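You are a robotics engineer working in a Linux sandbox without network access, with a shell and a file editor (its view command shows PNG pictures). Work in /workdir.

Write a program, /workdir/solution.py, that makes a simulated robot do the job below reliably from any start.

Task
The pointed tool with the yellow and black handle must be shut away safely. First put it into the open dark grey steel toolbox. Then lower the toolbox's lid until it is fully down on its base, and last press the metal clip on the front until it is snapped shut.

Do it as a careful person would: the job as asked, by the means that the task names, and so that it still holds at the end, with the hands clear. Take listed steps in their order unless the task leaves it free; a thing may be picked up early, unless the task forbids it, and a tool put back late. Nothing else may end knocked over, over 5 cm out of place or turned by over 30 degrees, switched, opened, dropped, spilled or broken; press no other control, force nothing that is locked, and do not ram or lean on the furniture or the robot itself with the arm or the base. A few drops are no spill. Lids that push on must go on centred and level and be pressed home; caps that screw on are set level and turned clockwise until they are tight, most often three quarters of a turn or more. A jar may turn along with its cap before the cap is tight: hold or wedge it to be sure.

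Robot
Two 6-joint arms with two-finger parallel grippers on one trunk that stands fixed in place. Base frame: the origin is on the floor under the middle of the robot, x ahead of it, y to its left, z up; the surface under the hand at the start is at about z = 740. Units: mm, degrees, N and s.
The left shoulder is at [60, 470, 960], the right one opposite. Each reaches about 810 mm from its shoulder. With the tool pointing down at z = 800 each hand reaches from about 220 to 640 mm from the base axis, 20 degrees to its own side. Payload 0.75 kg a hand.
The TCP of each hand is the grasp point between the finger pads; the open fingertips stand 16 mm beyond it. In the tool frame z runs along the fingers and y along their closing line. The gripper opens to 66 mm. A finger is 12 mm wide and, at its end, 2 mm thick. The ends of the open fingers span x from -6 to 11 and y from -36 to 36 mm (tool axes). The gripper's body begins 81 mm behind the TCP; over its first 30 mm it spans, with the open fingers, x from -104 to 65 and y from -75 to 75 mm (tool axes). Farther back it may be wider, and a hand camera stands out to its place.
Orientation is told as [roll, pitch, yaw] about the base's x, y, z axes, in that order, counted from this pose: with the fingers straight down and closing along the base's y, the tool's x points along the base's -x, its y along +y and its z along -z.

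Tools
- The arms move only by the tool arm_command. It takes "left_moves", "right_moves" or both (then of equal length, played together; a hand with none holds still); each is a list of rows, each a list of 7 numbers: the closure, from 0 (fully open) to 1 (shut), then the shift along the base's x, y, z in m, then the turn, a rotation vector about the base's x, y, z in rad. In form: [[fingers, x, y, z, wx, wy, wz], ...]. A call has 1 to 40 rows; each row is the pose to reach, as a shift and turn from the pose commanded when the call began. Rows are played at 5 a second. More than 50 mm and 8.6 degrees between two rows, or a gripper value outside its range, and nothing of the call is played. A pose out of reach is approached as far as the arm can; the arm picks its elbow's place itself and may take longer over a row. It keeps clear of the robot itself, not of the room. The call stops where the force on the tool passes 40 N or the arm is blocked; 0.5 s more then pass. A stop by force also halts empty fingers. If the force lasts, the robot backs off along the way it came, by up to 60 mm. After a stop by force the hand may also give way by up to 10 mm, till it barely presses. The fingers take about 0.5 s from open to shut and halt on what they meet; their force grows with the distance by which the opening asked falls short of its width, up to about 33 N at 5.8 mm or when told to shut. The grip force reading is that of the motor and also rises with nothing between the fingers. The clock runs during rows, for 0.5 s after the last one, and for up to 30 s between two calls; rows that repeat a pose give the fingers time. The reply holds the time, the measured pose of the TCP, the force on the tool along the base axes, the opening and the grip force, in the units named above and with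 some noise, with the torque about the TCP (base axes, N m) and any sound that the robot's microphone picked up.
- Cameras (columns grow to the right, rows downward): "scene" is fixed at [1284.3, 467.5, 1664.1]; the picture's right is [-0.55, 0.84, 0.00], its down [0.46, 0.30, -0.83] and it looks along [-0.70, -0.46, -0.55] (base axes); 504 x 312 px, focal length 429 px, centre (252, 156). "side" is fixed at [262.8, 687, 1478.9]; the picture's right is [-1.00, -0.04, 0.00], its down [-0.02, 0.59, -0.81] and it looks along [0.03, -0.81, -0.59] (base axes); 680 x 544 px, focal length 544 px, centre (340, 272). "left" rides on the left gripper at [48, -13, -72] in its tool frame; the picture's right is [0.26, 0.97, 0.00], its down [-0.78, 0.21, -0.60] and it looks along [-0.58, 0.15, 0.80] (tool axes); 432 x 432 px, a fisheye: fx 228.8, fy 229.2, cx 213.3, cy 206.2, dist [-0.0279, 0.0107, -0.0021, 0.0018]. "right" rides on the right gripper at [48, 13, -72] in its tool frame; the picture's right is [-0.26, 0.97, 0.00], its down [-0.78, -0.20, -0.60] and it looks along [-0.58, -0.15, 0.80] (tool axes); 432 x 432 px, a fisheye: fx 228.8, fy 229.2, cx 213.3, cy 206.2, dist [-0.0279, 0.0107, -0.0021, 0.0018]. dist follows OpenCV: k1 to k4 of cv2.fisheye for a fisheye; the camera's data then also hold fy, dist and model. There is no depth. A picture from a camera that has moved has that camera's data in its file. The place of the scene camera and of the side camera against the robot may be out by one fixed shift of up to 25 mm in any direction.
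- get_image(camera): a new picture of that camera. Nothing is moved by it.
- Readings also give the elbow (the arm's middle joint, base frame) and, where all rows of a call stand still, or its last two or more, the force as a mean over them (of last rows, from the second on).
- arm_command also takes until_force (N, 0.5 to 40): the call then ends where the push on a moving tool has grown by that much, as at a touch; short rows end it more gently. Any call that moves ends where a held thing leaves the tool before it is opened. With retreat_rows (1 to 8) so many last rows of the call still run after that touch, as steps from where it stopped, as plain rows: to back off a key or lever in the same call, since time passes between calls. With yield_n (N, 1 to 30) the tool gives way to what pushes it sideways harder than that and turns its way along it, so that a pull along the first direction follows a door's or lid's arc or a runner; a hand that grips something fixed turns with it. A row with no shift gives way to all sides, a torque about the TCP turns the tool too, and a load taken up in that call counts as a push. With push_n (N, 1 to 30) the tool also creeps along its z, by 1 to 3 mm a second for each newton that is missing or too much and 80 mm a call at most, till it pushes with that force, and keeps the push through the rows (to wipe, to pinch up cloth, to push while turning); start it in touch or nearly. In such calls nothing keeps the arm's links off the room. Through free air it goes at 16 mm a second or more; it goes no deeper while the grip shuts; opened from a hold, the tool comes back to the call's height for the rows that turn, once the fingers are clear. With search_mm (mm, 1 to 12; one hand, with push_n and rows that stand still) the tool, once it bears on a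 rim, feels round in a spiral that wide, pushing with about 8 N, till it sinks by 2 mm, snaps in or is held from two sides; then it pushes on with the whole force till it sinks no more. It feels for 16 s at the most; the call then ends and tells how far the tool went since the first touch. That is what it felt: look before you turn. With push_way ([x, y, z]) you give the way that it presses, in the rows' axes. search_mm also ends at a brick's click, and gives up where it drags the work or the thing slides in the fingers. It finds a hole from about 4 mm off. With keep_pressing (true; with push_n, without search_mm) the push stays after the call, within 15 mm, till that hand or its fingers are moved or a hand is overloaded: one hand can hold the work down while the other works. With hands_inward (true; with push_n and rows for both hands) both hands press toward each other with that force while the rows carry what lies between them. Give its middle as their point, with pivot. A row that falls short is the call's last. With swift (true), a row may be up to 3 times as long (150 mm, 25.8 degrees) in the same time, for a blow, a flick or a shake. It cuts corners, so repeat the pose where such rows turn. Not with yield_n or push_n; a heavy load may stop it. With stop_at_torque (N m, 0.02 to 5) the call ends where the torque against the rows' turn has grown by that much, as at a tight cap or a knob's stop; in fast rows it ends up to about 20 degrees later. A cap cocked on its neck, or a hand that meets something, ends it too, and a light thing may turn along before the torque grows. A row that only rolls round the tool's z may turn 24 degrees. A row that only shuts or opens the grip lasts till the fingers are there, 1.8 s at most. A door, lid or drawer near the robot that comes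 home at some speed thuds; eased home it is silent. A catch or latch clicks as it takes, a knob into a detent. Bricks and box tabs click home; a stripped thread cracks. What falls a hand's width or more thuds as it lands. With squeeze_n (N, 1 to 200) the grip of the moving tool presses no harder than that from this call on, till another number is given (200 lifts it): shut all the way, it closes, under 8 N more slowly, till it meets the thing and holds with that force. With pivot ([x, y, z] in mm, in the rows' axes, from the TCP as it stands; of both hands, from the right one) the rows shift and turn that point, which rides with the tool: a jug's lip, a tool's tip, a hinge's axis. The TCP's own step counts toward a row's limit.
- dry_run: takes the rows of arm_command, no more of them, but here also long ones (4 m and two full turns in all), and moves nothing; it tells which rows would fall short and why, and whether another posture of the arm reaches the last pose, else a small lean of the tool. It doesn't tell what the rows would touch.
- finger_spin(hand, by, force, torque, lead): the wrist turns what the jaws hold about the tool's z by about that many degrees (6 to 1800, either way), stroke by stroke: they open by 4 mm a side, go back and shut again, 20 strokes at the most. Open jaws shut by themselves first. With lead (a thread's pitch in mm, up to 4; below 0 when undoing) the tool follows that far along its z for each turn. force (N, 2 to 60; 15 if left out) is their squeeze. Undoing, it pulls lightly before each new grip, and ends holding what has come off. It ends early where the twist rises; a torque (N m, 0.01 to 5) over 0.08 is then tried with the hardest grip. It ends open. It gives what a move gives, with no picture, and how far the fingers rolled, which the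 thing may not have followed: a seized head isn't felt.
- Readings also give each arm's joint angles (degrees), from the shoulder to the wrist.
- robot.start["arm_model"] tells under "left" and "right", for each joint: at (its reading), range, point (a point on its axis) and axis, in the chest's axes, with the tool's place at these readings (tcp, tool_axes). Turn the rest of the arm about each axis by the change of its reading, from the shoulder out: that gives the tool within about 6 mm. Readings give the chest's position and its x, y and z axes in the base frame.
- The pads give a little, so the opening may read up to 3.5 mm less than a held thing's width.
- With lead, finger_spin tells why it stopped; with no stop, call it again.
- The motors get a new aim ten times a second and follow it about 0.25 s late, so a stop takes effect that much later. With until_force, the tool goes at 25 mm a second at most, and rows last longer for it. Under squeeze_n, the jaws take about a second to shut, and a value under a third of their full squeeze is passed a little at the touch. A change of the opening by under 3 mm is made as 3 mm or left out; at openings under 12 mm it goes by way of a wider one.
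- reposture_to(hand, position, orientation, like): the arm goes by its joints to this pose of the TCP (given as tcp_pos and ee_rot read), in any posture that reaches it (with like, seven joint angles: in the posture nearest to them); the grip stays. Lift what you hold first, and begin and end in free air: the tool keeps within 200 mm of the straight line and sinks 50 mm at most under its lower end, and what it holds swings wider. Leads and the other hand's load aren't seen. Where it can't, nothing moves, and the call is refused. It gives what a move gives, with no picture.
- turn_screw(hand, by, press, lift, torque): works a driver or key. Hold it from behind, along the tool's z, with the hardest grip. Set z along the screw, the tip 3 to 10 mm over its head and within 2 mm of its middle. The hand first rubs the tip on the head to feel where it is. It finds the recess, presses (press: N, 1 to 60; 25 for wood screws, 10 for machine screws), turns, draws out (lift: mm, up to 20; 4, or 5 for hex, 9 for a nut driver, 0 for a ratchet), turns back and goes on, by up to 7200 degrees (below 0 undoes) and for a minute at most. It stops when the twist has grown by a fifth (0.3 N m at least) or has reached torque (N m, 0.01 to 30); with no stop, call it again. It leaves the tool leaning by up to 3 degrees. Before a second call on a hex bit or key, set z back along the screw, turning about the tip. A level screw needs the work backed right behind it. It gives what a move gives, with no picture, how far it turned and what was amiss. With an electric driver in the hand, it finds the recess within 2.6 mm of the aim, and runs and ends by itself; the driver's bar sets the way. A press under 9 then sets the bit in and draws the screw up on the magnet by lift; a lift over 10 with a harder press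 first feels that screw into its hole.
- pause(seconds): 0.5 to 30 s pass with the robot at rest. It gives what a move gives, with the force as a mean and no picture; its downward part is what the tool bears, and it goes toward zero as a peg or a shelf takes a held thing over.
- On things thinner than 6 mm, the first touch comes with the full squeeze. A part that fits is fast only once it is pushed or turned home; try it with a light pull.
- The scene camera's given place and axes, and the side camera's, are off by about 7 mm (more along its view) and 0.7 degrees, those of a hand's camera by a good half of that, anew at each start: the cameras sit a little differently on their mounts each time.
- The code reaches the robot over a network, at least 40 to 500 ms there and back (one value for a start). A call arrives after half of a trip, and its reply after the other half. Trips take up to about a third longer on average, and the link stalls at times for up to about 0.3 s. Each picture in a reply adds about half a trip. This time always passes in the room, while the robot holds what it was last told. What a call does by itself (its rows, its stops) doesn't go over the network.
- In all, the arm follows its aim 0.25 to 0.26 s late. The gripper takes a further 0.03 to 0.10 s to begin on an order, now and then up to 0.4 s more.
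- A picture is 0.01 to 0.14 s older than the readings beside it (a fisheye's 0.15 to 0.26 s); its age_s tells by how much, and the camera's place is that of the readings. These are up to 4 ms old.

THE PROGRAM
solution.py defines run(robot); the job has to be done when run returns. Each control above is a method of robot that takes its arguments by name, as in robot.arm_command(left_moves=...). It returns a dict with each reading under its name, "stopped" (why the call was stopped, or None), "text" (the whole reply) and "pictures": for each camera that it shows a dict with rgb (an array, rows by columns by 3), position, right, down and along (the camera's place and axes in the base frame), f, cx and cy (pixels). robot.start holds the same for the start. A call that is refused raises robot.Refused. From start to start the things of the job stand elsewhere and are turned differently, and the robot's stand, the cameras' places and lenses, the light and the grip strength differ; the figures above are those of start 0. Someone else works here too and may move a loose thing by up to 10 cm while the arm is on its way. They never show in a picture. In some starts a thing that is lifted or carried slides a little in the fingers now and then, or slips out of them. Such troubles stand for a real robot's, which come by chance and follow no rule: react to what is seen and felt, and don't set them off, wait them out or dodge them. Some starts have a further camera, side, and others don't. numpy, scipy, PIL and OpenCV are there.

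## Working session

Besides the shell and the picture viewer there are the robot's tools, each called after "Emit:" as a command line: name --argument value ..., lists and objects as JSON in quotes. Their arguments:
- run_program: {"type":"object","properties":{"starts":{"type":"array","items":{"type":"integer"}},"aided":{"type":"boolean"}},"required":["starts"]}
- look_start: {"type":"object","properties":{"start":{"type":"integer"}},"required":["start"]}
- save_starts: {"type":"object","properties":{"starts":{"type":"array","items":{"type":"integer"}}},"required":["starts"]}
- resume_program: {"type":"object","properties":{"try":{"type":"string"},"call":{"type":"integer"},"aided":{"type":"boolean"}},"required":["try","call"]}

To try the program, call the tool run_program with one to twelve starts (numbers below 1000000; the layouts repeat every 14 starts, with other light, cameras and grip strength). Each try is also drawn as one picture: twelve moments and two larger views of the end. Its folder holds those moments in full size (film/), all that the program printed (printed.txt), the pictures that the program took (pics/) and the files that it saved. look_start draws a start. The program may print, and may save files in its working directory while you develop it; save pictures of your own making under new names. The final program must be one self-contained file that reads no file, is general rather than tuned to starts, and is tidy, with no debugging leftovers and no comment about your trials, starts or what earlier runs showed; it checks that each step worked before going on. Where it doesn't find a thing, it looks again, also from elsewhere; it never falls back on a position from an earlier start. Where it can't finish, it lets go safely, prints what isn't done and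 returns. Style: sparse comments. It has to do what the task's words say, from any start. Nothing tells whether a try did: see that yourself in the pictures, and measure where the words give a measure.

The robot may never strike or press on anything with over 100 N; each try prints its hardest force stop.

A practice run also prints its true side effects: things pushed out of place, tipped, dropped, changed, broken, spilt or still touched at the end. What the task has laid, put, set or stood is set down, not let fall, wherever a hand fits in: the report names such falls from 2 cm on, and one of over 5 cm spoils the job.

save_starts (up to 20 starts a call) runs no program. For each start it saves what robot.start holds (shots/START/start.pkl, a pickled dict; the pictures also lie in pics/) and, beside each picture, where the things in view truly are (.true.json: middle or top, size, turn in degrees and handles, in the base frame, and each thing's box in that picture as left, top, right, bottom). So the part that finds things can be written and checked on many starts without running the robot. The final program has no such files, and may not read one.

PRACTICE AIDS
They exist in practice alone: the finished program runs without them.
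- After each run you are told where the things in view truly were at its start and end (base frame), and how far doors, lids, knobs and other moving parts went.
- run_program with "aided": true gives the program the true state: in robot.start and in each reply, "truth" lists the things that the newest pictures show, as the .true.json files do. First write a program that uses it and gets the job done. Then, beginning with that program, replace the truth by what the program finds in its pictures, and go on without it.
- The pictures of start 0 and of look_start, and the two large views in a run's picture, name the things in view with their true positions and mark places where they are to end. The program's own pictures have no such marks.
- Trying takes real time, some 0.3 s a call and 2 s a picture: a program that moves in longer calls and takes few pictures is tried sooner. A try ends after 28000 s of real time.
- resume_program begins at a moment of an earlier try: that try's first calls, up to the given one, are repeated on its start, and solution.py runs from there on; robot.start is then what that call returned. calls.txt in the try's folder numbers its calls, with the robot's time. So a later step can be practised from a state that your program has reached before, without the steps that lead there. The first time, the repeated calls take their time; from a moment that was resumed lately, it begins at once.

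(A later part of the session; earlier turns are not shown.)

View /workdir/chk/f032_d.png

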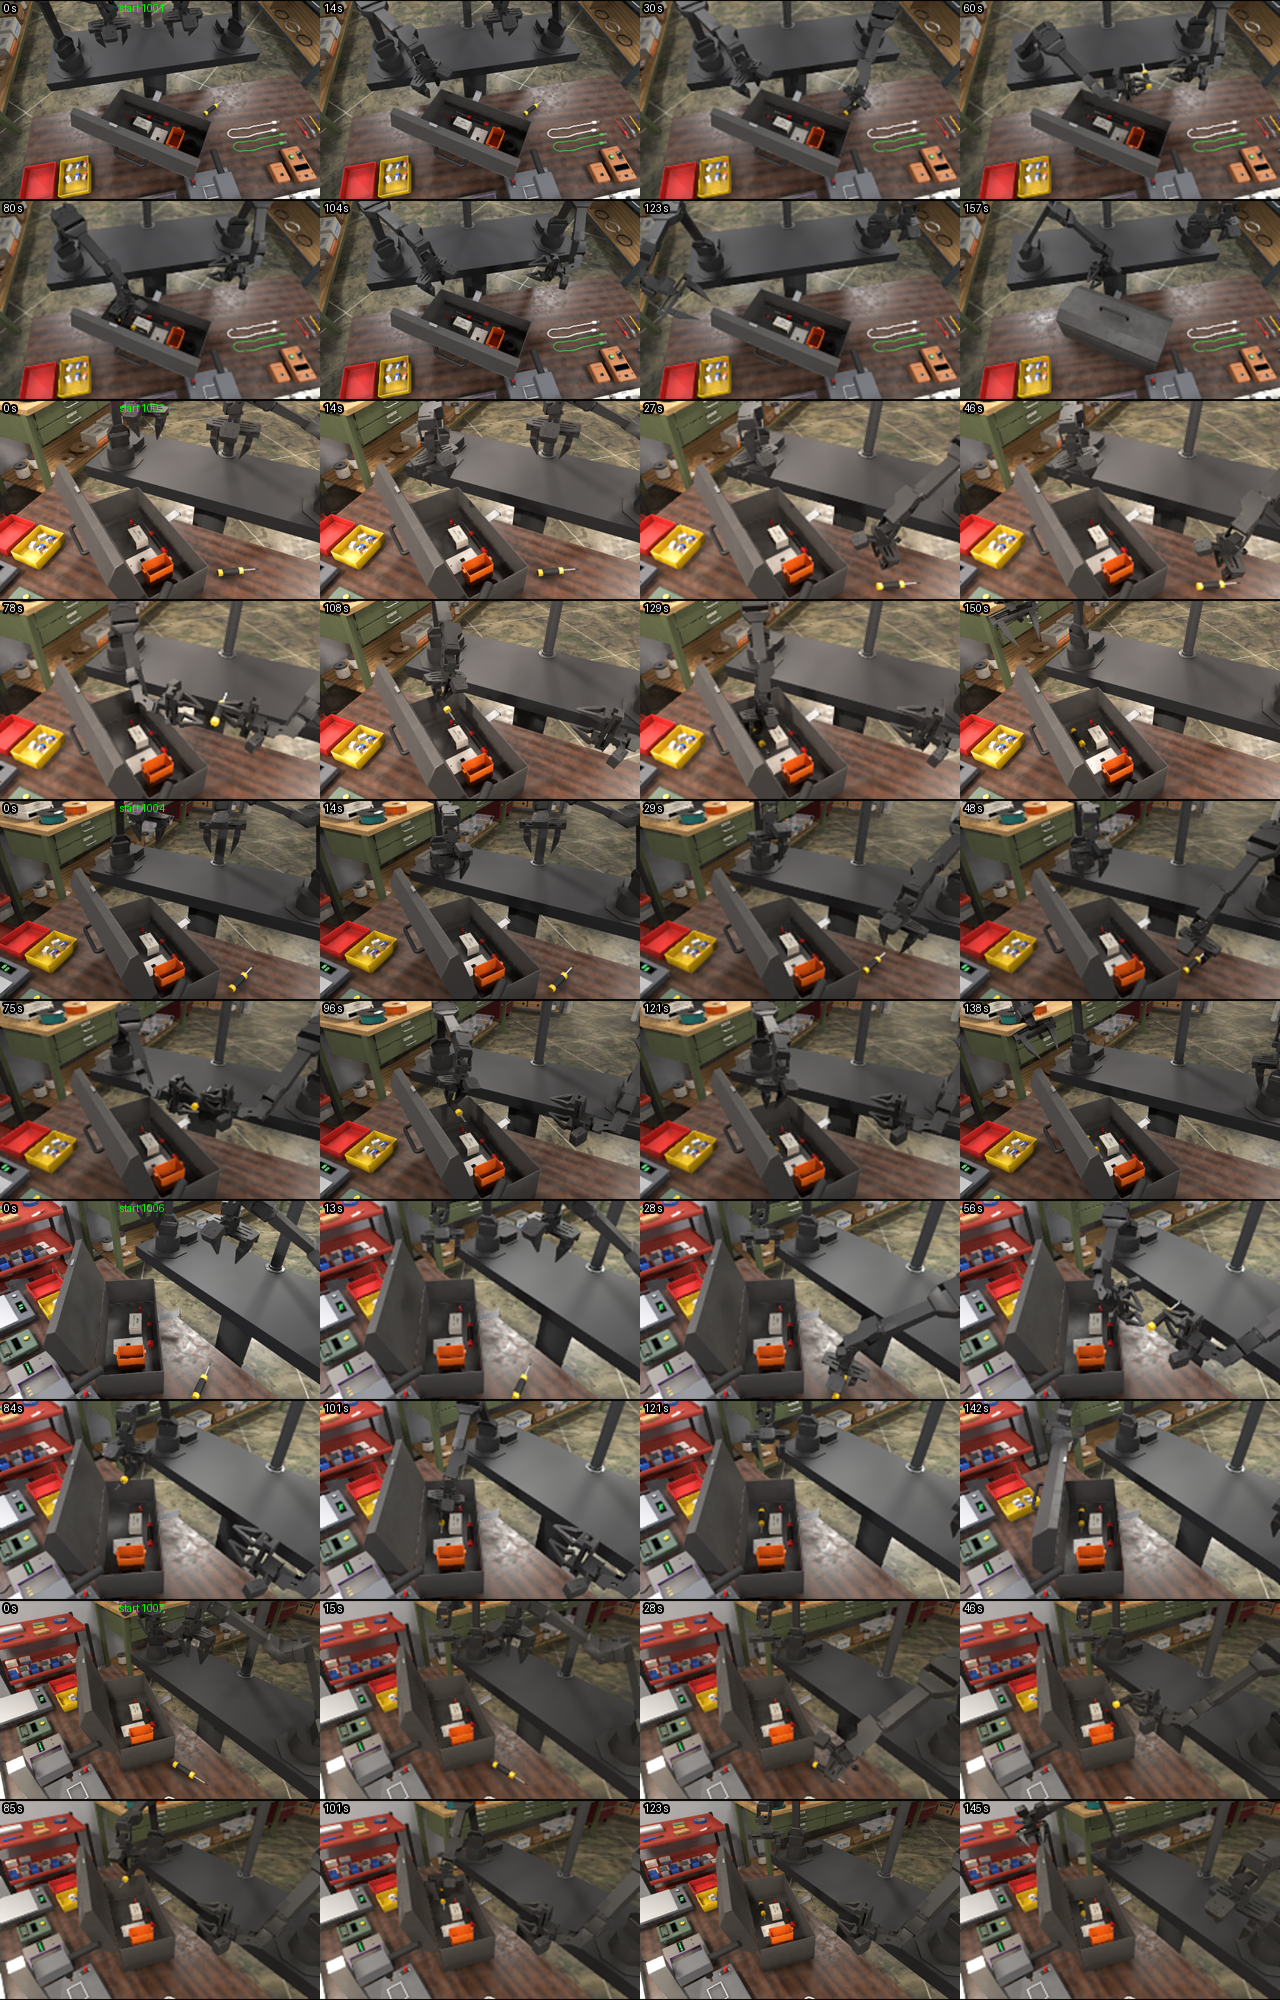

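Emit:
run_program --starts '[1012,1013,2001,2102,2203,2304,2405,2506,2607,2708,2809,2910]'

```text
start 1012: the program ran to its end; ended at 261 s after 125 calls; force stops 0; side effects: none; picture: runs/033_start1012/film.png
truly, at the start (base frame, mm): punch-down tool middle [408.0, 221.0, 752.0], turned 153.0 degrees; steel toolbox middle [457.0, -105.0, 807.0], turned -97.0 degrees; steel toolbox lid middle [615.0, -124.0, 970.0], turned to 105.0 degrees (shut 0.0, open 105.0); toolbox latch middle [296.0, -152.0, 809.0], turned to 70.0 degrees (shut 0.0, open 70.0); screwdriver middle [377.0, -153.0, 756.0], turned -98.0 degrees; pull grip box middle [432.0, -178.0, 764.0], turned -99.0 degrees; wire nut middle [405.0, -240.0, 755.0], turned -96.0 degrees; wire nut middle [401.0, -274.0, 755.0], turned -90.0 degrees
truly, at the end (base frame, mm): punch-down tool middle [482.0, -201.0, 756.0], turned 83.0 degrees; steel toolbox middle [457.0, -105.0, 807.0], turned -97.0 degrees; steel toolbox lid middle [457.0, -105.0, 904.0], turned to -0.0 degrees (shut 0.0, open 105.0); toolbox latch middle [335.0, -156.0, 846.0], turned to 0.0 degrees (shut 0.0, open 70.0); wire nut middle [402.0, -274.0, 755.0], turned -90.0 degrees; pull grip box middle [432.0, -178.0, 764.0], turned -99.0 degrees; keystone jack middle [566.0, -420.0, 755.0], turned -98.0 degrees; white test lead middle [551.0, 374.0, 743.0]; keystone jack middle [567.0, -451.0, 755.0], turned -107.0 degrees; white lead second plug middle [532.0, 523.0, 746.0], turned 0.0 degrees; keystone jack middle [571.0, -487.0, 755.0], turned -114.0 degrees; screwdriver middle [378.0, -153.0, 756.0], turned -98.0 degrees; white lead first plug middle [572.0, 498.0, 746.0], turned 0.0 degrees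; keystone jack middle [618.0, -422.0, 755.0], turned -108.0 degrees; keystone jack middle [616.0, -455.0, 755.0], turned -97.0 degrees; jacks bin middle [615.0, -460.0, 762.0], turned -90.0 degrees
truly, parts that move: steel toolbox lid turns from 0 (shut) to 105 (open) degrees: 105 at the start, -0 to 105 on the way, -0 at the end; toolbox latch turns from 0 (shut) to 70 (open) degrees: 70 at the start, -0 to 70 on the way, 0 at the end; white lead first plug latch tab turns from 0 (shut) to 7 (open) degrees: -0 at the start, -0 to -0 on the way, -0 at the end; insert press power switch turns from -24 (shut) to 24 (open) degrees: -24 at the start, -24 to -24 on the way, -24 at the end; insert press handle slides from 0 (shut) to 62 (open) mm: -0 at the start, -0 to -0 on the way, -0 at the end; cell tester test button slides from 0 (shut) to 3 (open) mm: -0 at the start, -0 to -0 on the way, -0 at the end

start 1013: the program ran to its end; ended at 293 s after 124 calls; force stops 1, the hardest at 40 N; side effects: none; picture: runs/033_start1013/film.png
truly, at the start (base frame, mm): punch-down tool middle [460.0, 194.0, 752.0], turned -7.0 degrees; steel toolbox middle [483.0, -90.0, 807.0], turned -125.0 degrees; steel toolbox lid middle [613.0, -181.0, 970.0], turned to 105.0 degrees (shut 0.0, open 105.0); toolbox latch middle [319.0, -55.0, 809.0], turned to 70.0 degrees (shut 0.0, open 70.0); wire nut middle [354.0, -212.0, 755.0], turned -119.0 degrees; wire nut middle [373.0, -184.0, 755.0], turned -124.0 degrees; pull grip box middle [426.0, -142.0, 764.0], turned -127.0 degrees; screwdriver middle [390.0, -94.0, 756.0], turned -126.0 degrees; wall plate middle [506.0, -82.0, 747.0], turned -123.0 degrees
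truly, at the end (base frame, mm): steel toolbox middle [476.0, -89.0, 807.0], turned -127.0 degrees; steel toolbox lid middle [476.0, -89.0, 904.0], turned to -0.0 degrees (shut 0.0, open 105.0); toolbox latch middle [345.0, -71.0, 846.0], turned to 0.0 degrees (shut 0.0, open 70.0); keystone jack middle [566.0, -420.0, 755.0], turned -98.0 degrees; white test lead middle [551.0, 374.0, 743.0]; keystone jack middle [567.0, -451.0, 755.0], turned -107.0 degrees; keystone jack middle [571.0, -487.0, 755.0], turned -114.0 degrees; keystone jack middle [618.0, -422.0, 755.0], turned -108.0 degrees; keystone jack middle [616.0, -454.0, 755.0], turned -97.0 degrees; jacks bin middle [615.0, -460.0, 762.0], turned -90.0 degrees
truly, parts that move: steel toolbox lid turns from 0 (shut) to 105 (open) degrees: 105 at the start, -0 to 105 on the way, -0 at the end; toolbox latch turns from 0 (shut) to 70 (open) degrees: 70 at the start, -0 to 70 on the way, 0 at the end; insert press power switch turns from -24 (shut) to 24 (open) degrees: -24 at the start, -24 to -24 on the way, -24 at the end; insert press handle slides from 0 (shut) to 62 (open) mm: -0 at the start, -0 to -0 on the way, -0 at the end; cell tester test button slides from 0 (shut) to 3 (open) mm: -0 at the start, -0 to -0 on the way, -0 at the end

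start 2001: the program ran to its end; ended at 291 s after 141 calls; force stops 0; side effects: none; picture: runs/033_start2001/film.png
truly, at the start (base frame, mm): punch-down tool middle [421.0, 246.0, 752.0], turned 106.0 degrees; steel toolbox middle [446.0, -102.0, 807.0], turned -108.0 degrees; steel toolbox lid middle [597.0, -152.0, 970.0], turned to 105.0 degrees (shut 0.0, open 105.0); toolbox latch middle [279.0, -116.0, 809.0], turned to 70.0 degrees (shut 0.0, open 70.0); wire nut middle [358.0, -256.0, 755.0], turned -102.0 degrees; wire nut middle [368.0, -224.0, 755.0], turned -107.0 degrees; pull grip box middle [407.0, -169.0, 764.0], turned -110.0 degrees; screwdriver middle [358.0, -133.0, 756.0], turned -109.0 degrees; white lead second plug middle [532.0, 523.0, 746.0], turned 0.0 degrees; white lead first plug middle [572.0, 498.0, 746.0], turned 0.0 degrees; white test lead middle [551.0, 374.0, 743.0]; green lead second plug middle [602.0, 523.0, 746.0], turned 0.0 degrees; wall plate middle [466.0, -87.0, 747.0], turned -106.0 degrees
truly, at the end (base frame, mm): punch-down tool middle [450.0, -204.0, 756.0], turned 70.0 degrees; steel toolbox middle [437.0, -103.0, 807.0], turned -110.0 degrees; steel toolbox lid middle [437.0, -103.0, 904.0], turned to -0.0 degrees (shut 0.0, open 105.0); toolbox latch middle [306.0, -125.0, 846.0], turned to 0.0 degrees (shut 0.0, open 70.0); pull grip box middle [397.0, -167.0, 764.0], turned -111.0 degrees; keystone jack middle [566.0, -420.0, 755.0], turned -98.0 degrees; white test lead middle [551.0, 374.0, 743.0]; keystone jack middle [567.0, -451.0, 755.0], turned -107.0 degrees; white lead second plug middle [532.0, 523.0, 746.0], turned 0.0 degrees; keystone jack middle [571.0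, -487.0, 755.0], turned -114.0 degrees; white lead first plug middle [572.0, 498.0, 746.0], turned 0.0 degrees; keystone jack middle [618.0, -422.0, 755.0], turned -108.0 degrees; keystone jack middle [616.0, -455.0, 755.0], turned -97.0 degrees; jacks bin middle [615.0, -460.0, 762.0], turned -90.0 degrees
truly, parts that move: steel toolbox lid turns from 0 (shut) to 105 (open) degrees: 105 at the start, -0 to 105 on the way, -0 at the end; toolbox latch turns from 0 (shut) to 70 (open) degrees: 70 at the start, -0 to 70 on the way, 0 at the end; white lead first plug latch tab turns from 0 (shut) to 7 (open) degrees: -0 at the start, -0 to -0 on the way, -0 at the end; green lead second plug latch tab turns from 0 (shut) to 7 (open) degrees: -0 at the start, -0 to -0 on the way, -0 at the end; green lead first plug latch tab turns from 0 (shut) to 7 (open) degrees: -0 at the start, -0 to -0 on the way, -0 at the end; insert press power switch turns from -24 (shut) to 24 (open) degrees: -24 at the start, -24 to -24 on the way, -24 at the end; insert press handle slides from 0 (shut) to 62 (open) mm: -0 at the start, -0 to -0 on the way, -0 at the end; cell tester test button slides from 0 (shut) to 3 (open) mm: -0 at the start, -0 to -0 on the way, -0 at the end

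start 2102: the program ran to its end; ended at 255 s after 131 calls; force stops 1, the hardest at 40 N; side effects: none; picture: runs/033_start2102/film.png
truly, at the start (base frame, mm): punch-down tool middle [405.0, 162.0, 752.0], turned 178.0 degrees; steel toolbox middle [451.0, -114.0, 807.0], turned -130.0 degrees; steel toolbox lid middle [573.0, -215.0, 970.0], turned to 105.0 degrees (shut 0.0, open 105.0); toolbox latch middle [291.0, -66.0, 809.0], turned to 70.0 degrees (shut 0.0, open 70.0); wire nut middle [313.0, -225.0, 755.0], turned -123.0 degrees; wire nut middle [334.0, -199.0, 755.0], turned -128.0 degrees; pull grip box middle [390.0, -162.0, 764.0], turned -132.0 degrees; screwdriver middle [358.0, -111.0, 756.0], turned -131.0 degrees
truly, at the end (base frame, mm): steel toolbox middle [459.0, -119.0, 807.0], turned -131.0 degrees; steel toolbox lid middle [459.0, -119.0, 904.0], turned to -0.0 degrees (shut 0.0, open 105.0); toolbox latch middle [330.0, -92.0, 846.0], turned to 0.0 degrees (shut 0.0, open 70.0); white lead second plug middle [532.0, 473.0, 746.0], turned 0.0 degrees; keystone jack middle [566.0, -470.0, 755.0], turned -98.0 degrees; white test lead middle [551.0, 324.0, 743.0]; keystone jack middle [567.0, -501.0, 755.0], turned -107.0 degrees; white lead first plug middle [572.0, 448.0, 746.0], turned 0.0 degrees; keystone jack middle [571.0, -537.0, 755.0], turned -114.0 degrees; green lead second plug middle [602.0, 473.0, 746.0], turned 0.0 degrees; keystone jack middle [618.0, -472.0, 755.0], turned -108.0 degrees; keystone jack middle [616.0, -505.0, 755.0], turned -97.0 degrees
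truly, parts that move: steel toolbox lid turns from 0 (shut) to 105 (open) degrees: 105 at the start, -0 to 105 on the way, -0 at the end; toolbox latch turns from 0 (shut) to 70 (open) degrees: 70 at the start, 0 to 70 on the way, 0 at the end; insert press handle slides from 0 (shut) to 62 (open) mm: -0 at the start, -0 to -0 on the way, -0 at the end; insert press power switch turns from -24 (shut) to 24 (open) degrees: -24 at the start, -24 to -24 on the way, -24 at the end

start 2203: the program ran to its end; ended at 328 s after 150 calls; force stops 0; side effects: none; picture: runs/033_start2203/film.png
truly, at the start (base frame, mm): punch-down tool middle [460.0, 194.0, 752.0], turned -7.0 degrees; steel toolbox middle [483.0, -90.0, 807.0], turned -125.0 degrees; steel toolbox lid middle [613.0, -181.0, 970.0], turned to 105.0 degrees (shut 0.0, open 105.0); toolbox latch middle [319.0, -55.0, 809.0], turned to 70.0 degrees (shut 0.0, open 70.0); wire nut middle [354.0, -212.0, 755.0], turned -119.0 degrees; wire nut middle [373.0, -184.0, 755.0], turned -124.0 degrees; pull grip box middle [426.0, -142.0, 764.0], turned -127.0 degrees; screwdriver middle [390.0, -94.0, 756.0], turned -126.0 degrees; wall plate middle [506.0, -82.0, 747.0], turned -123.0 degrees
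truly, at the end (base frame, mm): steel toolbox middle [476.0, -88.0, 807.0], turned -126.0 degrees; steel toolbox lid middle [476.0, -88.0, 904.0], turned to -0.0 degrees (shut 0.0, open 105.0); toolbox latch middle [345.0, -72.0, 846.0], turned to 0.0 degrees (shut 0.0, open 70.0); keystone jack middle [566.0, -420.0, 755.0], turned -98.0 degrees; keystone jack middle [567.0, -451.0, 755.0], turned -107.0 degrees; white test lead middle [551.0, 374.0, 743.0]; white lead second plug middle [532.0, 523.0, 746.0], turned 0.0 degrees; keystone jack middle [571.0, -487.0, 755.0], turned -114.0 degrees; white lead first plug middle [572.0, 498.0, 746.0], turned 0.0 degrees; keystone jack middle [618.0, -422.0, 755.0], turned -108.0 degrees; keystone jack middle [616.0, -455.0, 755.0], turned -97.0 degrees; jacks bin middle [615.0, -460.0, 762.0], turned -90.0 degrees; keystone jack middle [620.0, -491.0, 755.0], turned -65.0 degrees
truly, parts that move: steel toolbox lid turns from 0 (shut) to 105 (open) degrees: 105 at the start, -0 to 105 on the way, -0 at the end; toolbox latch turns from 0 (shut) to 70 (open) degrees: 70 at the start, -0 to 70 on the way, 0 at the end; insert press power switch turns from -24 (shut) to 24 (open) degrees: -24 at the start, -24 to -24 on the way, -24 at the end; white lead first plug latch tab turns from 0 (shut) to 7 (open) degrees: -0 at the start, -0 to -0 on the way, -0 at the end; insert press handle slides from 0 (shut) to 62 (open) mm: -0 at the start, -0 to -0 on the way, -0 at the end; cell tester test button slides from 0 (shut) to 3 (open) mm: -0 at the start, -0 to -0 on the way, -0 at the end

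start 2304: the program ran to its end; ended at 256 s after 128 calls; force stops 1, the hardest at 40 N; side effects: none; picture: runs/033_start2304/film.png
truly, at the start (base frame, mm): punch-down tool middle [412.0, 256.0, 752.0], turned 7.0 degrees; steel toolbox middle [483.0, -40.0, 807.0], turned -125.0 degrees; steel toolbox lid middle [613.0, -131.0, 970.0], turned to 105.0 degrees (shut 0.0, open 105.0); toolbox latch middle [319.0, -5.0, 809.0], turned to 70.0 degrees (shut 0.0, open 70.0); wire nut middle [354.0, -162.0, 755.0], turned -119.0 degrees; wire nut middle [373.0, -134.0, 755.0], turned -124.0 degrees; pull grip box middle [426.0, -92.0, 764.0], turned -127.0 degrees; screwdriver middle [390.0, -44.0, 756.0], turned -126.0 degrees; outlet box middle [542.0, 44.0, 778.0], turned -125.0 degrees
truly, at the end (base frame, mm): punch-down tool middle [458.0, -134.0, 756.0], turned 54.0 degrees; steel toolbox middle [474.0, -38.0, 807.0], turned -127.0 degrees; steel toolbox lid middle [474.0, -38.0, 904.0], turned to -0.0 degrees (shut 0.0, open 105.0); toolbox latch middle [343.0, -20.0, 846.0], turned to 0.0 degrees (shut 0.0, open 70.0); white test lead middle [551.0, 424.0, 743.0]; keystone jack middle [566.0, -370.0, 755.0], turned -98.0 degrees; keystone jack middle [567.0, -401.0, 755.0], turned -107.0 degrees; keystone jack middle [571.0, -437.0, 755.0], turned -114.0 degrees; white lead first plug middle [572.0, 548.0, 746.0], turned 0.0 degrees; keystone jack middle [616.0, -405.0, 755.0], turned -97.0 degrees; jacks bin middle [615.0, -410.0, 762.0], turned -90.0 degrees; keystone jack middle [618.0, -372.0, 755.0], turned -108.0 degrees; keystone jack middle [620.0, -441.0, 755.0], turned -65.0 degrees
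truly, parts that move: steel toolbox lid turns from 0 (shut) to 105 (open) degrees: 105 at the start, -0 to 105 on the way, -0 at the end; toolbox latch turns from 0 (shut) to 70 (open) degrees: 70 at the start, -0 to 70 on the way, 0 at the end; insert press power switch turns from -24 (shut) to 24 (open) degrees: -24 at the start, -24 to -24 on the way, -24 at the end; insert press handle slides from 0 (shut) to 62 (open) mm: -0 at the start, -0 to -0 on the way, -0 at the end; cell tester test button slides from 0 (shut) to 3 (open) mm: -0 at the start, -0 to -0 on the way, -0 at the end

start 2405: the program ran to its end; ended at 317 s after 143 calls; force stops 1, the hardest at 40 N; side effects: none; picture: runs/033_start2405/film.png
truly, at the start (base frame, mm): punch-down tool middle [469.0, 219.0, 752.0], turned 3.0 degrees; steel toolbox middle [533.0, -90.0, 807.0], turned -125.0 degrees; steel toolbox lid middle [663.0, -181.0, 970.0], turned to 105.0 degrees (shut 0.0, open 105.0); toolbox latch middle [369.0, -55.0, 809.0], turned to 70.0 degrees (shut 0.0, open 70.0); wire nut middle [404.0, -212.0, 755.0], turned -119.0 degrees; wire nut middle [423.0, -184.0, 755.0], turned -124.0 degrees; pull grip box middle [476.0, -142.0, 764.0], turned -127.0 degrees; screwdriver middle [440.0, -94.0, 756.0], turned -126.0 degrees
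truly, at the end (base frame, mm): steel toolbox middle [526.0, -89.0, 807.0], turned -127.0 degrees; steel toolbox lid middle [526.0, -89.0, 904.0], turned to -0.0 degrees (shut 0.0, open 105.0); toolbox latch middle [394.0, -72.0, 846.0], turned to 0.0 degrees (shut 0.0, open 70.0); keystone jack middle [616.0, -420.0, 755.0], turned -98.0 degrees; white test lead middle [601.0, 374.0, 743.0]; keystone jack middle [617.0, -451.0, 755.0], turned -107.0 degrees
truly, parts that move: steel toolbox lid turns from 0 (shut) to 105 (open) degrees: 105 at the start, -0 to 105 on the way, -0 at the end; toolbox latch turns from 0 (shut) to 70 (open) degrees: 70 at the start, -0 to 70 on the way, 0 at the end; insert press power switch turns from -24 (shut) to 24 (open) degrees: -24 at the start, -24 to -24 on the way, -24 at the end; insert press handle slides from 0 (shut) to 62 (open) mm: -0 at the start, -0 to -0 on the way, -0 at the end; cell tester test button slides from 0 (shut) to 3 (open) mm: -0 at the start, -0 to -0 on the way, -0 at the end

start 2506: the program ran to its end; ended at 361 s after 160 calls; force stops 0; side effects: none; picture: runs/033_start2506/film.png
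truly, at the start (base frame, mm): punch-down tool middle [398.0, 190.0, 752.0], turned 131.0 degrees; steel toolbox middle [483.0, -140.0, 807.0], turned -125.0 degrees; steel toolbox lid middle [613.0, -231.0, 970.0], turned to 105.0 degrees (shut 0.0, open 105.0); toolbox latch middle [319.0, -105.0, 809.0], turned to 70.0 degrees (shut 0.0, open 70.0); wire nut middle [354.0, -262.0, 755.0], turned -119.0 degrees; wire nut middle [373.0, -234.0, 755.0], turned -124.0 degrees; pull grip box middle [426.0, -192.0, 764.0], turned -127.0 degrees; screwdriver middle [390.0, -144.0, 756.0], turned -126.0 degrees; outlet box middle [542.0, -56.0, 778.0], turned -125.0 degrees
truly, at the end (base frame, mm): steel toolbox middle [485.0, -144.0, 807.0], turned -124.0 degrees; steel toolbox lid middle [485.0, -144.0, 904.0], turned to -0.0 degrees (shut 0.0, open 105.0); toolbox latch middle [353.0, -132.0, 846.0], turned to 0.0 degrees (shut 0.0, open 70.0); white lead second plug middle [532.0, 473.0, 746.0], turned 0.0 degrees; keystone jack middle [566.0, -470.0, 755.0], turned -98.0 degrees; white test lead middle [551.0, 324.0, 743.0]; keystone jack middle [567.0, -501.0, 755.0], turned -107.0 degrees; white lead first plug middle [572.0, 448.0, 746.0], turned 0.0 degrees; keystone jack middle [571.0, -537.0, 755.0], turned -114.0 degrees; keystone jack middle [618.0, -472.0, 755.0], turned -108.0 degrees; green lead second plug middle [602.0, 473.0, 746.0], turned 0.0 degrees; keystone jack middle [616.0, -505.0, 755.0], turned -97.0 degrees
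truly, parts that move: steel toolbox lid turns from 0 (shut) to 105 (open) degrees: 105 at the start, -0 to 105 on the way, -0 at the end; toolbox latch turns from 0 (shut) to 70 (open) degrees: 70 at the start, -0 to 70 on the way, 0 at the end; white lead second plug latch tab turns from 0 (shut) to 7 (open) degrees: -0 at the start, -0 to -0 on the way, -0 at the end; white lead first plug latch tab turns from 0 (shut) to 7 (open) degrees: -0 at the start, -0 to -0 on the way, -0 at the end; insert press power switch turns from -24 (shut) to 24 (open) degrees: -24 at the start, -24 to -24 on the way, -24 at the end; insert press handle slides from 0 (shut) to 62 (open) mm: -0 at the start, -0 to -0 on the way, -0 at the end; cell tester test button slides from 0 (shut) to 3 (open) mm: -0 at the start, -0 to -0 on the way, -0 at the end

start 2607: the program ran to its end; ended at 335 s after 177 calls; force stops 1, the hardest at 40 N; side effects: none; picture: runs/033_start2607/film.png
truly, at the start (base frame, mm): punch-down tool middle [467.0, 195.0, 752.0], turned 4.0 degrees; steel toolbox middle [461.0, -104.0, 807.0], turned -127.0 degrees; steel toolbox lid middle [588.0, -200.0, 970.0], turned to 105.0 degrees (shut 0.0, open 105.0); toolbox latch middle [299.0, -63.0, 809.0], turned to 70.0 degrees (shut 0.0, open 70.0); wire nut middle [348.0, -194.0, 755.0], turned -126.0 degrees; wire nut middle [328.0, -221.0, 755.0], turned -121.0 degrees; pull grip box middle [402.0, -154.0, 764.0], turned -129.0 degrees; screwdriver middle [368.0, -105.0, 756.0], turned -128.0 degrees; outlet box middle [523.0, -23.0, 778.0], turned -127.0 degrees
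truly, at the end (base frame, mm): punch-down tool middle [434.0, -210.0, 756.0], turned 46.0 degrees; steel toolbox middle [459.0, -104.0, 807.0], turned -133.0 degrees; steel toolbox lid middle [459.0, -104.0, 904.0], turned to -0.0 degrees (shut 0.0, open 105.0); toolbox latch middle [330.0, -74.0, 846.0], turned to 0.0 degrees (shut 0.0, open 70.0); wire nut middle [315.0, -208.0, 755.0], turned -126.0 degrees; pull grip box middle [396.0, -148.0, 764.0], turned -135.0 degrees; keystone jack middle [566.0, -420.0, 755.0], turned -98.0 degrees; white test lead middle [551.0, 374.0, 743.0]; keystone jack middle [567.0, -451.0, 755.0], turned -107.0 degrees; white lead second plug middle [532.0, 523.0, 746.0], turned 0.0 degrees; keystone jack middle [571.0, -487.0, 755.0], turned -114.0 degrees; white lead first plug middle [572.0, 498.0, 746.0], turned 0.0 degrees; keystone jack middle [618.0, -422.0, 755.0], turned -108.0 degrees; keystone jack middle [616.0, -455.0, 755.0], turned -97.0 degrees; jacks bin middle [615.0, -460.0, 762.0], turned -90.0 degrees
truly, parts that move: steel toolbox lid turns from 0 (shut) to 105 (open) degrees: 105 at the start, -0 to 105 on the way, -0 at the end; toolbox latch turns from 0 (shut) to 70 (open) degrees: 70 at the start, 0 to 70 on the way, 0 at the end; insert press power switch turns from -24 (shut) to 24 (open) degrees: -24 at the start, -24 to -24 on the way, -24 at the end; insert press handle slides from 0 (shut) to 62 (open) mm: -0 at the start, -0 to -0 on the way, -0 at the end

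start 2708: the program ran to its end; ended at 333 s after 169 calls; force stops 0; side effects: none; picture: runs/033_start2708/film.png
truly, at the start (base frame, mm): punch-down tool middle [379.0, 269.0, 752.0], turned 167.0 degrees; steel toolbox middle [483.0, -40.0, 807.0], turned -125.0 degrees; steel toolbox lid middle [613.0, -131.0, 970.0], turned to 105.0 degrees (shut 0.0, open 105.0); toolbox latch middle [319.0, -5.0, 809.0], turned to 70.0 degrees (shut 0.0, open 70.0); wire nut middle [354.0, -162.0, 755.0], turned -119.0 degrees; wire nut middle [373.0, -134.0, 755.0], turned -124.0 degrees; pull grip box middle [426.0, -92.0, 764.0], turned -127.0 degrees; screwdriver middle [390.0, -44.0, 756.0], turned -126.0 degrees; outlet box middle [542.0, 44.0, 778.0], turned -125.0 degrees
truly, at the end (base frame, mm): steel toolbox middle [481.0, -39.0, 807.0], turned -125.0 degrees; steel toolbox lid middle [481.0, -39.0, 904.0], turned to -0.0 degrees (shut 0.0, open 105.0); toolbox latch middle [349.0, -25.0, 846.0], turned to 0.0 degrees (shut 0.0, open 70.0); white test lead middle [551.0, 424.0, 743.0]; keystone jack middle [566.0, -370.0, 755.0], turned -98.0 degrees; keystone jack middle [567.0, -401.0, 755.0], turned -107.0 degrees; keystone jack middle [571.0, -437.0, 755.0], turned -114.0 degrees; white lead first plug middle [572.0, 548.0, 746.0], turned 0.0 degrees; keystone jack middle [616.0, -404.0, 755.0], turned -97.0 degrees; jacks bin middle [615.0, -410.0, 762.0], turned -90.0 degrees; keystone jack middle [618.0, -372.0, 755.0], turned -108.0 degrees; keystone jack middle [620.0, -441.0, 755.0], turned -65.0 degrees
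truly, parts that move: steel toolbox lid turns from 0 (shut) to 105 (open) degrees: 105 at the start, -0 to 105 on the way, -0 at the end; toolbox latch turns from 0 (shut) to 70 (open) degrees: 70 at the start, -0 to 70 on the way, 0 at the end; insert press power switch turns from -24 (shut) to 24 (open) degrees: -24 at the start, -24 to -24 on the way, -24 at the end; cable tester power switch turns from -24 (shut) to 24 (open) degrees: -24 at the start, -24 to -24 on the way, -24 at the end; white lead second plug latch tab turns from 0 (shut) to 7 (open) degrees: -0 at the start, -0 to -0 on the way, -0 at the end; insert press handle slides from 0 (shut) to 62 (open) mm: -0 at the start, -0 to -0 on the way, -0 at the end; cell tester test button slides from 0 (shut) to 3 (open) mm: -0 at the start, -0 to -0 on the way, -0 at the end

start 2809: the program ran to its end; ended at 303 s after 128 calls; force stops 0; side effects: none; picture: runs/033_start2809/film.png
truly, at the start (base frame, mm): punch-down tool middle [413.0, 198.0, 752.0], turned 121.0 degrees; steel toolbox middle [483.0, -140.0, 807.0], turned -125.0 degrees; steel toolbox lid middle [613.0, -231.0, 970.0], turned to 105.0 degrees (shut 0.0, open 105.0); toolbox latch middle [319.0, -105.0, 809.0], turned to 70.0 degrees (shut 0.0, open 70.0); wire nut middle [354.0, -262.0, 755.0], turned -119.0 degrees; wire nut middle [373.0, -234.0, 755.0], turned -124.0 degrees; pull grip box middle [426.0, -192.0, 764.0], turned -127.0 degrees; screwdriver middle [390.0, -144.0, 756.0], turned -126.0 degrees; wall plate middle [506.0, -132.0, 747.0], turned -123.0 degrees
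truly, at the end (base frame, mm): steel toolbox middle [474.0, -139.0, 807.0], turned -127.0 degrees; steel toolbox lid middle [474.0, -139.0, 904.0], turned to -0.0 degrees (shut 0.0, open 105.0); toolbox latch middle [342.0, -122.0, 846.0], turned to 0.0 degrees (shut 0.0, open 70.0); white lead second plug middle [532.0, 473.0, 746.0], turned 0.0 degrees; keystone jack middle [566.0, -470.0, 755.0], turned -98.0 degrees; white test lead middle [551.0, 324.0, 743.0]; keystone jack middle [567.0, -501.0, 755.0], turned -107.0 degrees; white lead first plug middle [572.0, 448.0, 746.0], turned 0.0 degrees; keystone jack middle [571.0, -537.0, 755.0], turned -114.0 degrees; keystone jack middle [618.0, -472.0, 755.0], turned -108.0 degrees
truly, parts that move: steel toolbox lid turns from 0 (shut) to 105 (open) degrees: 105 at the start, -0 to 105 on the way, -0 at the end; toolbox latch turns from 0 (shut) to 70 (open) degrees: 70 at the start, -0 to 70 on the way, 0 at the end; insert press power switch turns from -24 (shut) to 24 (open) degrees: -24 at the start, -24 to -24 on the way, -24 at the end; white lead first plug latch tab turns from 0 (shut) to 7 (open) degrees: -0 at the start, -0 to -0 on the way, -0 at the end; insert press handle slides from 0 (shut) to 62 (open) mm: -0 at the start, -0 to -0 on the way, -0 at the end; cell tester test button slides from 0 (shut) to 3 (open) mm: -0 at the start, -0 to -0 on the way, -0 at the end

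start 2910: the program ran to its end; ended at 263 s after 130 calls; force stops 0; side effects: none; picture: runs/033_start2910/film.png
truly, at the start (base frame, mm): punch-down tool middle [447.0, 160.0, 752.0], turned -158.0 degrees; steel toolbox middle [533.0, -140.0, 807.0], turned -125.0 degrees; steel toolbox lid middle [663.0, -231.0, 970.0], turned to 105.0 degrees (shut 0.0, open 105.0); toolbox latch middle [369.0, -105.0, 809.0], turned to 70.0 degrees (shut 0.0, open 70.0); wire nut middle [423.0, -234.0, 755.0], turned -124.0 degrees; pull grip box middle [476.0, -192.0, 764.0], turned -127.0 degrees; screwdriver middle [440.0, -144.0, 756.0], turned -126.0 degrees
truly, at the end (base frame, mm): steel toolbox middle [528.0, -139.0, 807.0], turned -126.0 degrees; steel toolbox lid middle [528.0, -139.0, 904.0], turned to -0.0 degrees (shut 0.0, open 105.0); toolbox latch middle [397.0, -123.0, 846.0], turned to 0.0 degrees (shut 0.0, open 70.0); white lead second plug middle [582.0, 473.0, 746.0], turned 0.0 degrees; keystone jack middle [616.0, -470.0, 755.0], turned -98.0 degrees; keystone jack middle [617.0, -501.0, 755.0], turned -107.0 degrees; white test lead middle [601.0, 324.0, 743.0]
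truly, parts that move: steel toolbox lid turns from 0 (shut) to 105 (open) degrees: 105 at the start, -0 to 105 on the way, -0 at the end; toolbox latch turns from 0 (shut) to 70 (open) degrees: 70 at the start, 0 to 70 on the way, 0 at the end; insert press power switch turns from -24 (shut) to 24 (open) degrees: -24 at the start, -24 to -24 on the way, -24 at the end; insert press handle slides from 0 (shut) to 62 (open) mm: -0 at the start, -0 to -0 on the way, -0 at the end; white lead second plug latch tab turns from 0 (shut) to 7 (open) degrees: -0 at the start, -0 to -0 on the way, -0 at the end; cell tester test button slides from 0 (shut) to 3 (open) mm: -0 at the start, -0 to -0 on the way, -0 at the end
```

```bash
cd /workdir && for d in runs/033_*; do echo "$d printed=[$(cat $d/printed.txt)] pics=$(ls $d/pics/*.png | wc -l)"; done; ls runs/033_start2607/pics/*.png | xargs -n1 basename | tr '\n' ' '; python3 - <<'E'
from PIL import Image, ImageDraw
for name,group in (("a",(2607,2708)),("b",(2506,2203))):
    out=Image.new("RGB",(1280,1200))
    for i,s in enumerate(group):
        im=Image.open(f"runs/033_start{s}/film.png").convert("RGB").crop((0,0,1280,600))
        ImageDraw.Draw(im).text((120,2),f"start {s}",fill=(0,255,0))
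        out.paste(im,(0,600*i))
    out.save(f"chk/f033_{name}.png")
E
```

```text
runs/033_start1012 printed=[] pics=39
runs/033_start1013 printed=[] pics=39
runs/033_start2001 printed=[] pics=44
runs/033_start2102 printed=[] pics=39
runs/033_start2203 printed=[] pics=48
runs/033_start2304 printed=[] pics=39
runs/033_start2405 printed=[] pics=44
runs/033_start2506 printed=[] pics=47
runs/033_start2607 printed=[] pics=58
runs/033_start2708 printed=[] pics=53
runs/033_start2809 printed=[] pics=39
runs/033_start2910 printed=[] pics=39
000_left.png 000_right.png 000_scene.png 000_side.png 001_scene.png 002_side.png 003_left.png 005_right.png 008_scene.png 009_right.png 010_scene.png 012_left.png 015_left.png 018_left.png 021_left.png 030_scene.png 031_right.png 034_scene.png 035_right.png 036_scene.png 040_left.png 043_left.png 047_left.png 049_left.png 059_scene.png 060_right.png 064_scene.png 065_right.png 066_scene.png 070_left.png 072_left.png 075_left.png 077_left.png 079_left.png 083_left.png 087_left.png 092_right.png 096_right.png 099_right.png 104_right.png 108_scene.png 109_right.png 110_right.png 126_scene.png 127_right.png 132_scene.png 133_right.png 137_right.png 162_right.png 164_scene.png 165_right.png 175_scene.png 176_right.png 179_scene.png 180_right.png 190_scene.png 191_left.png 204_left.png 
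```

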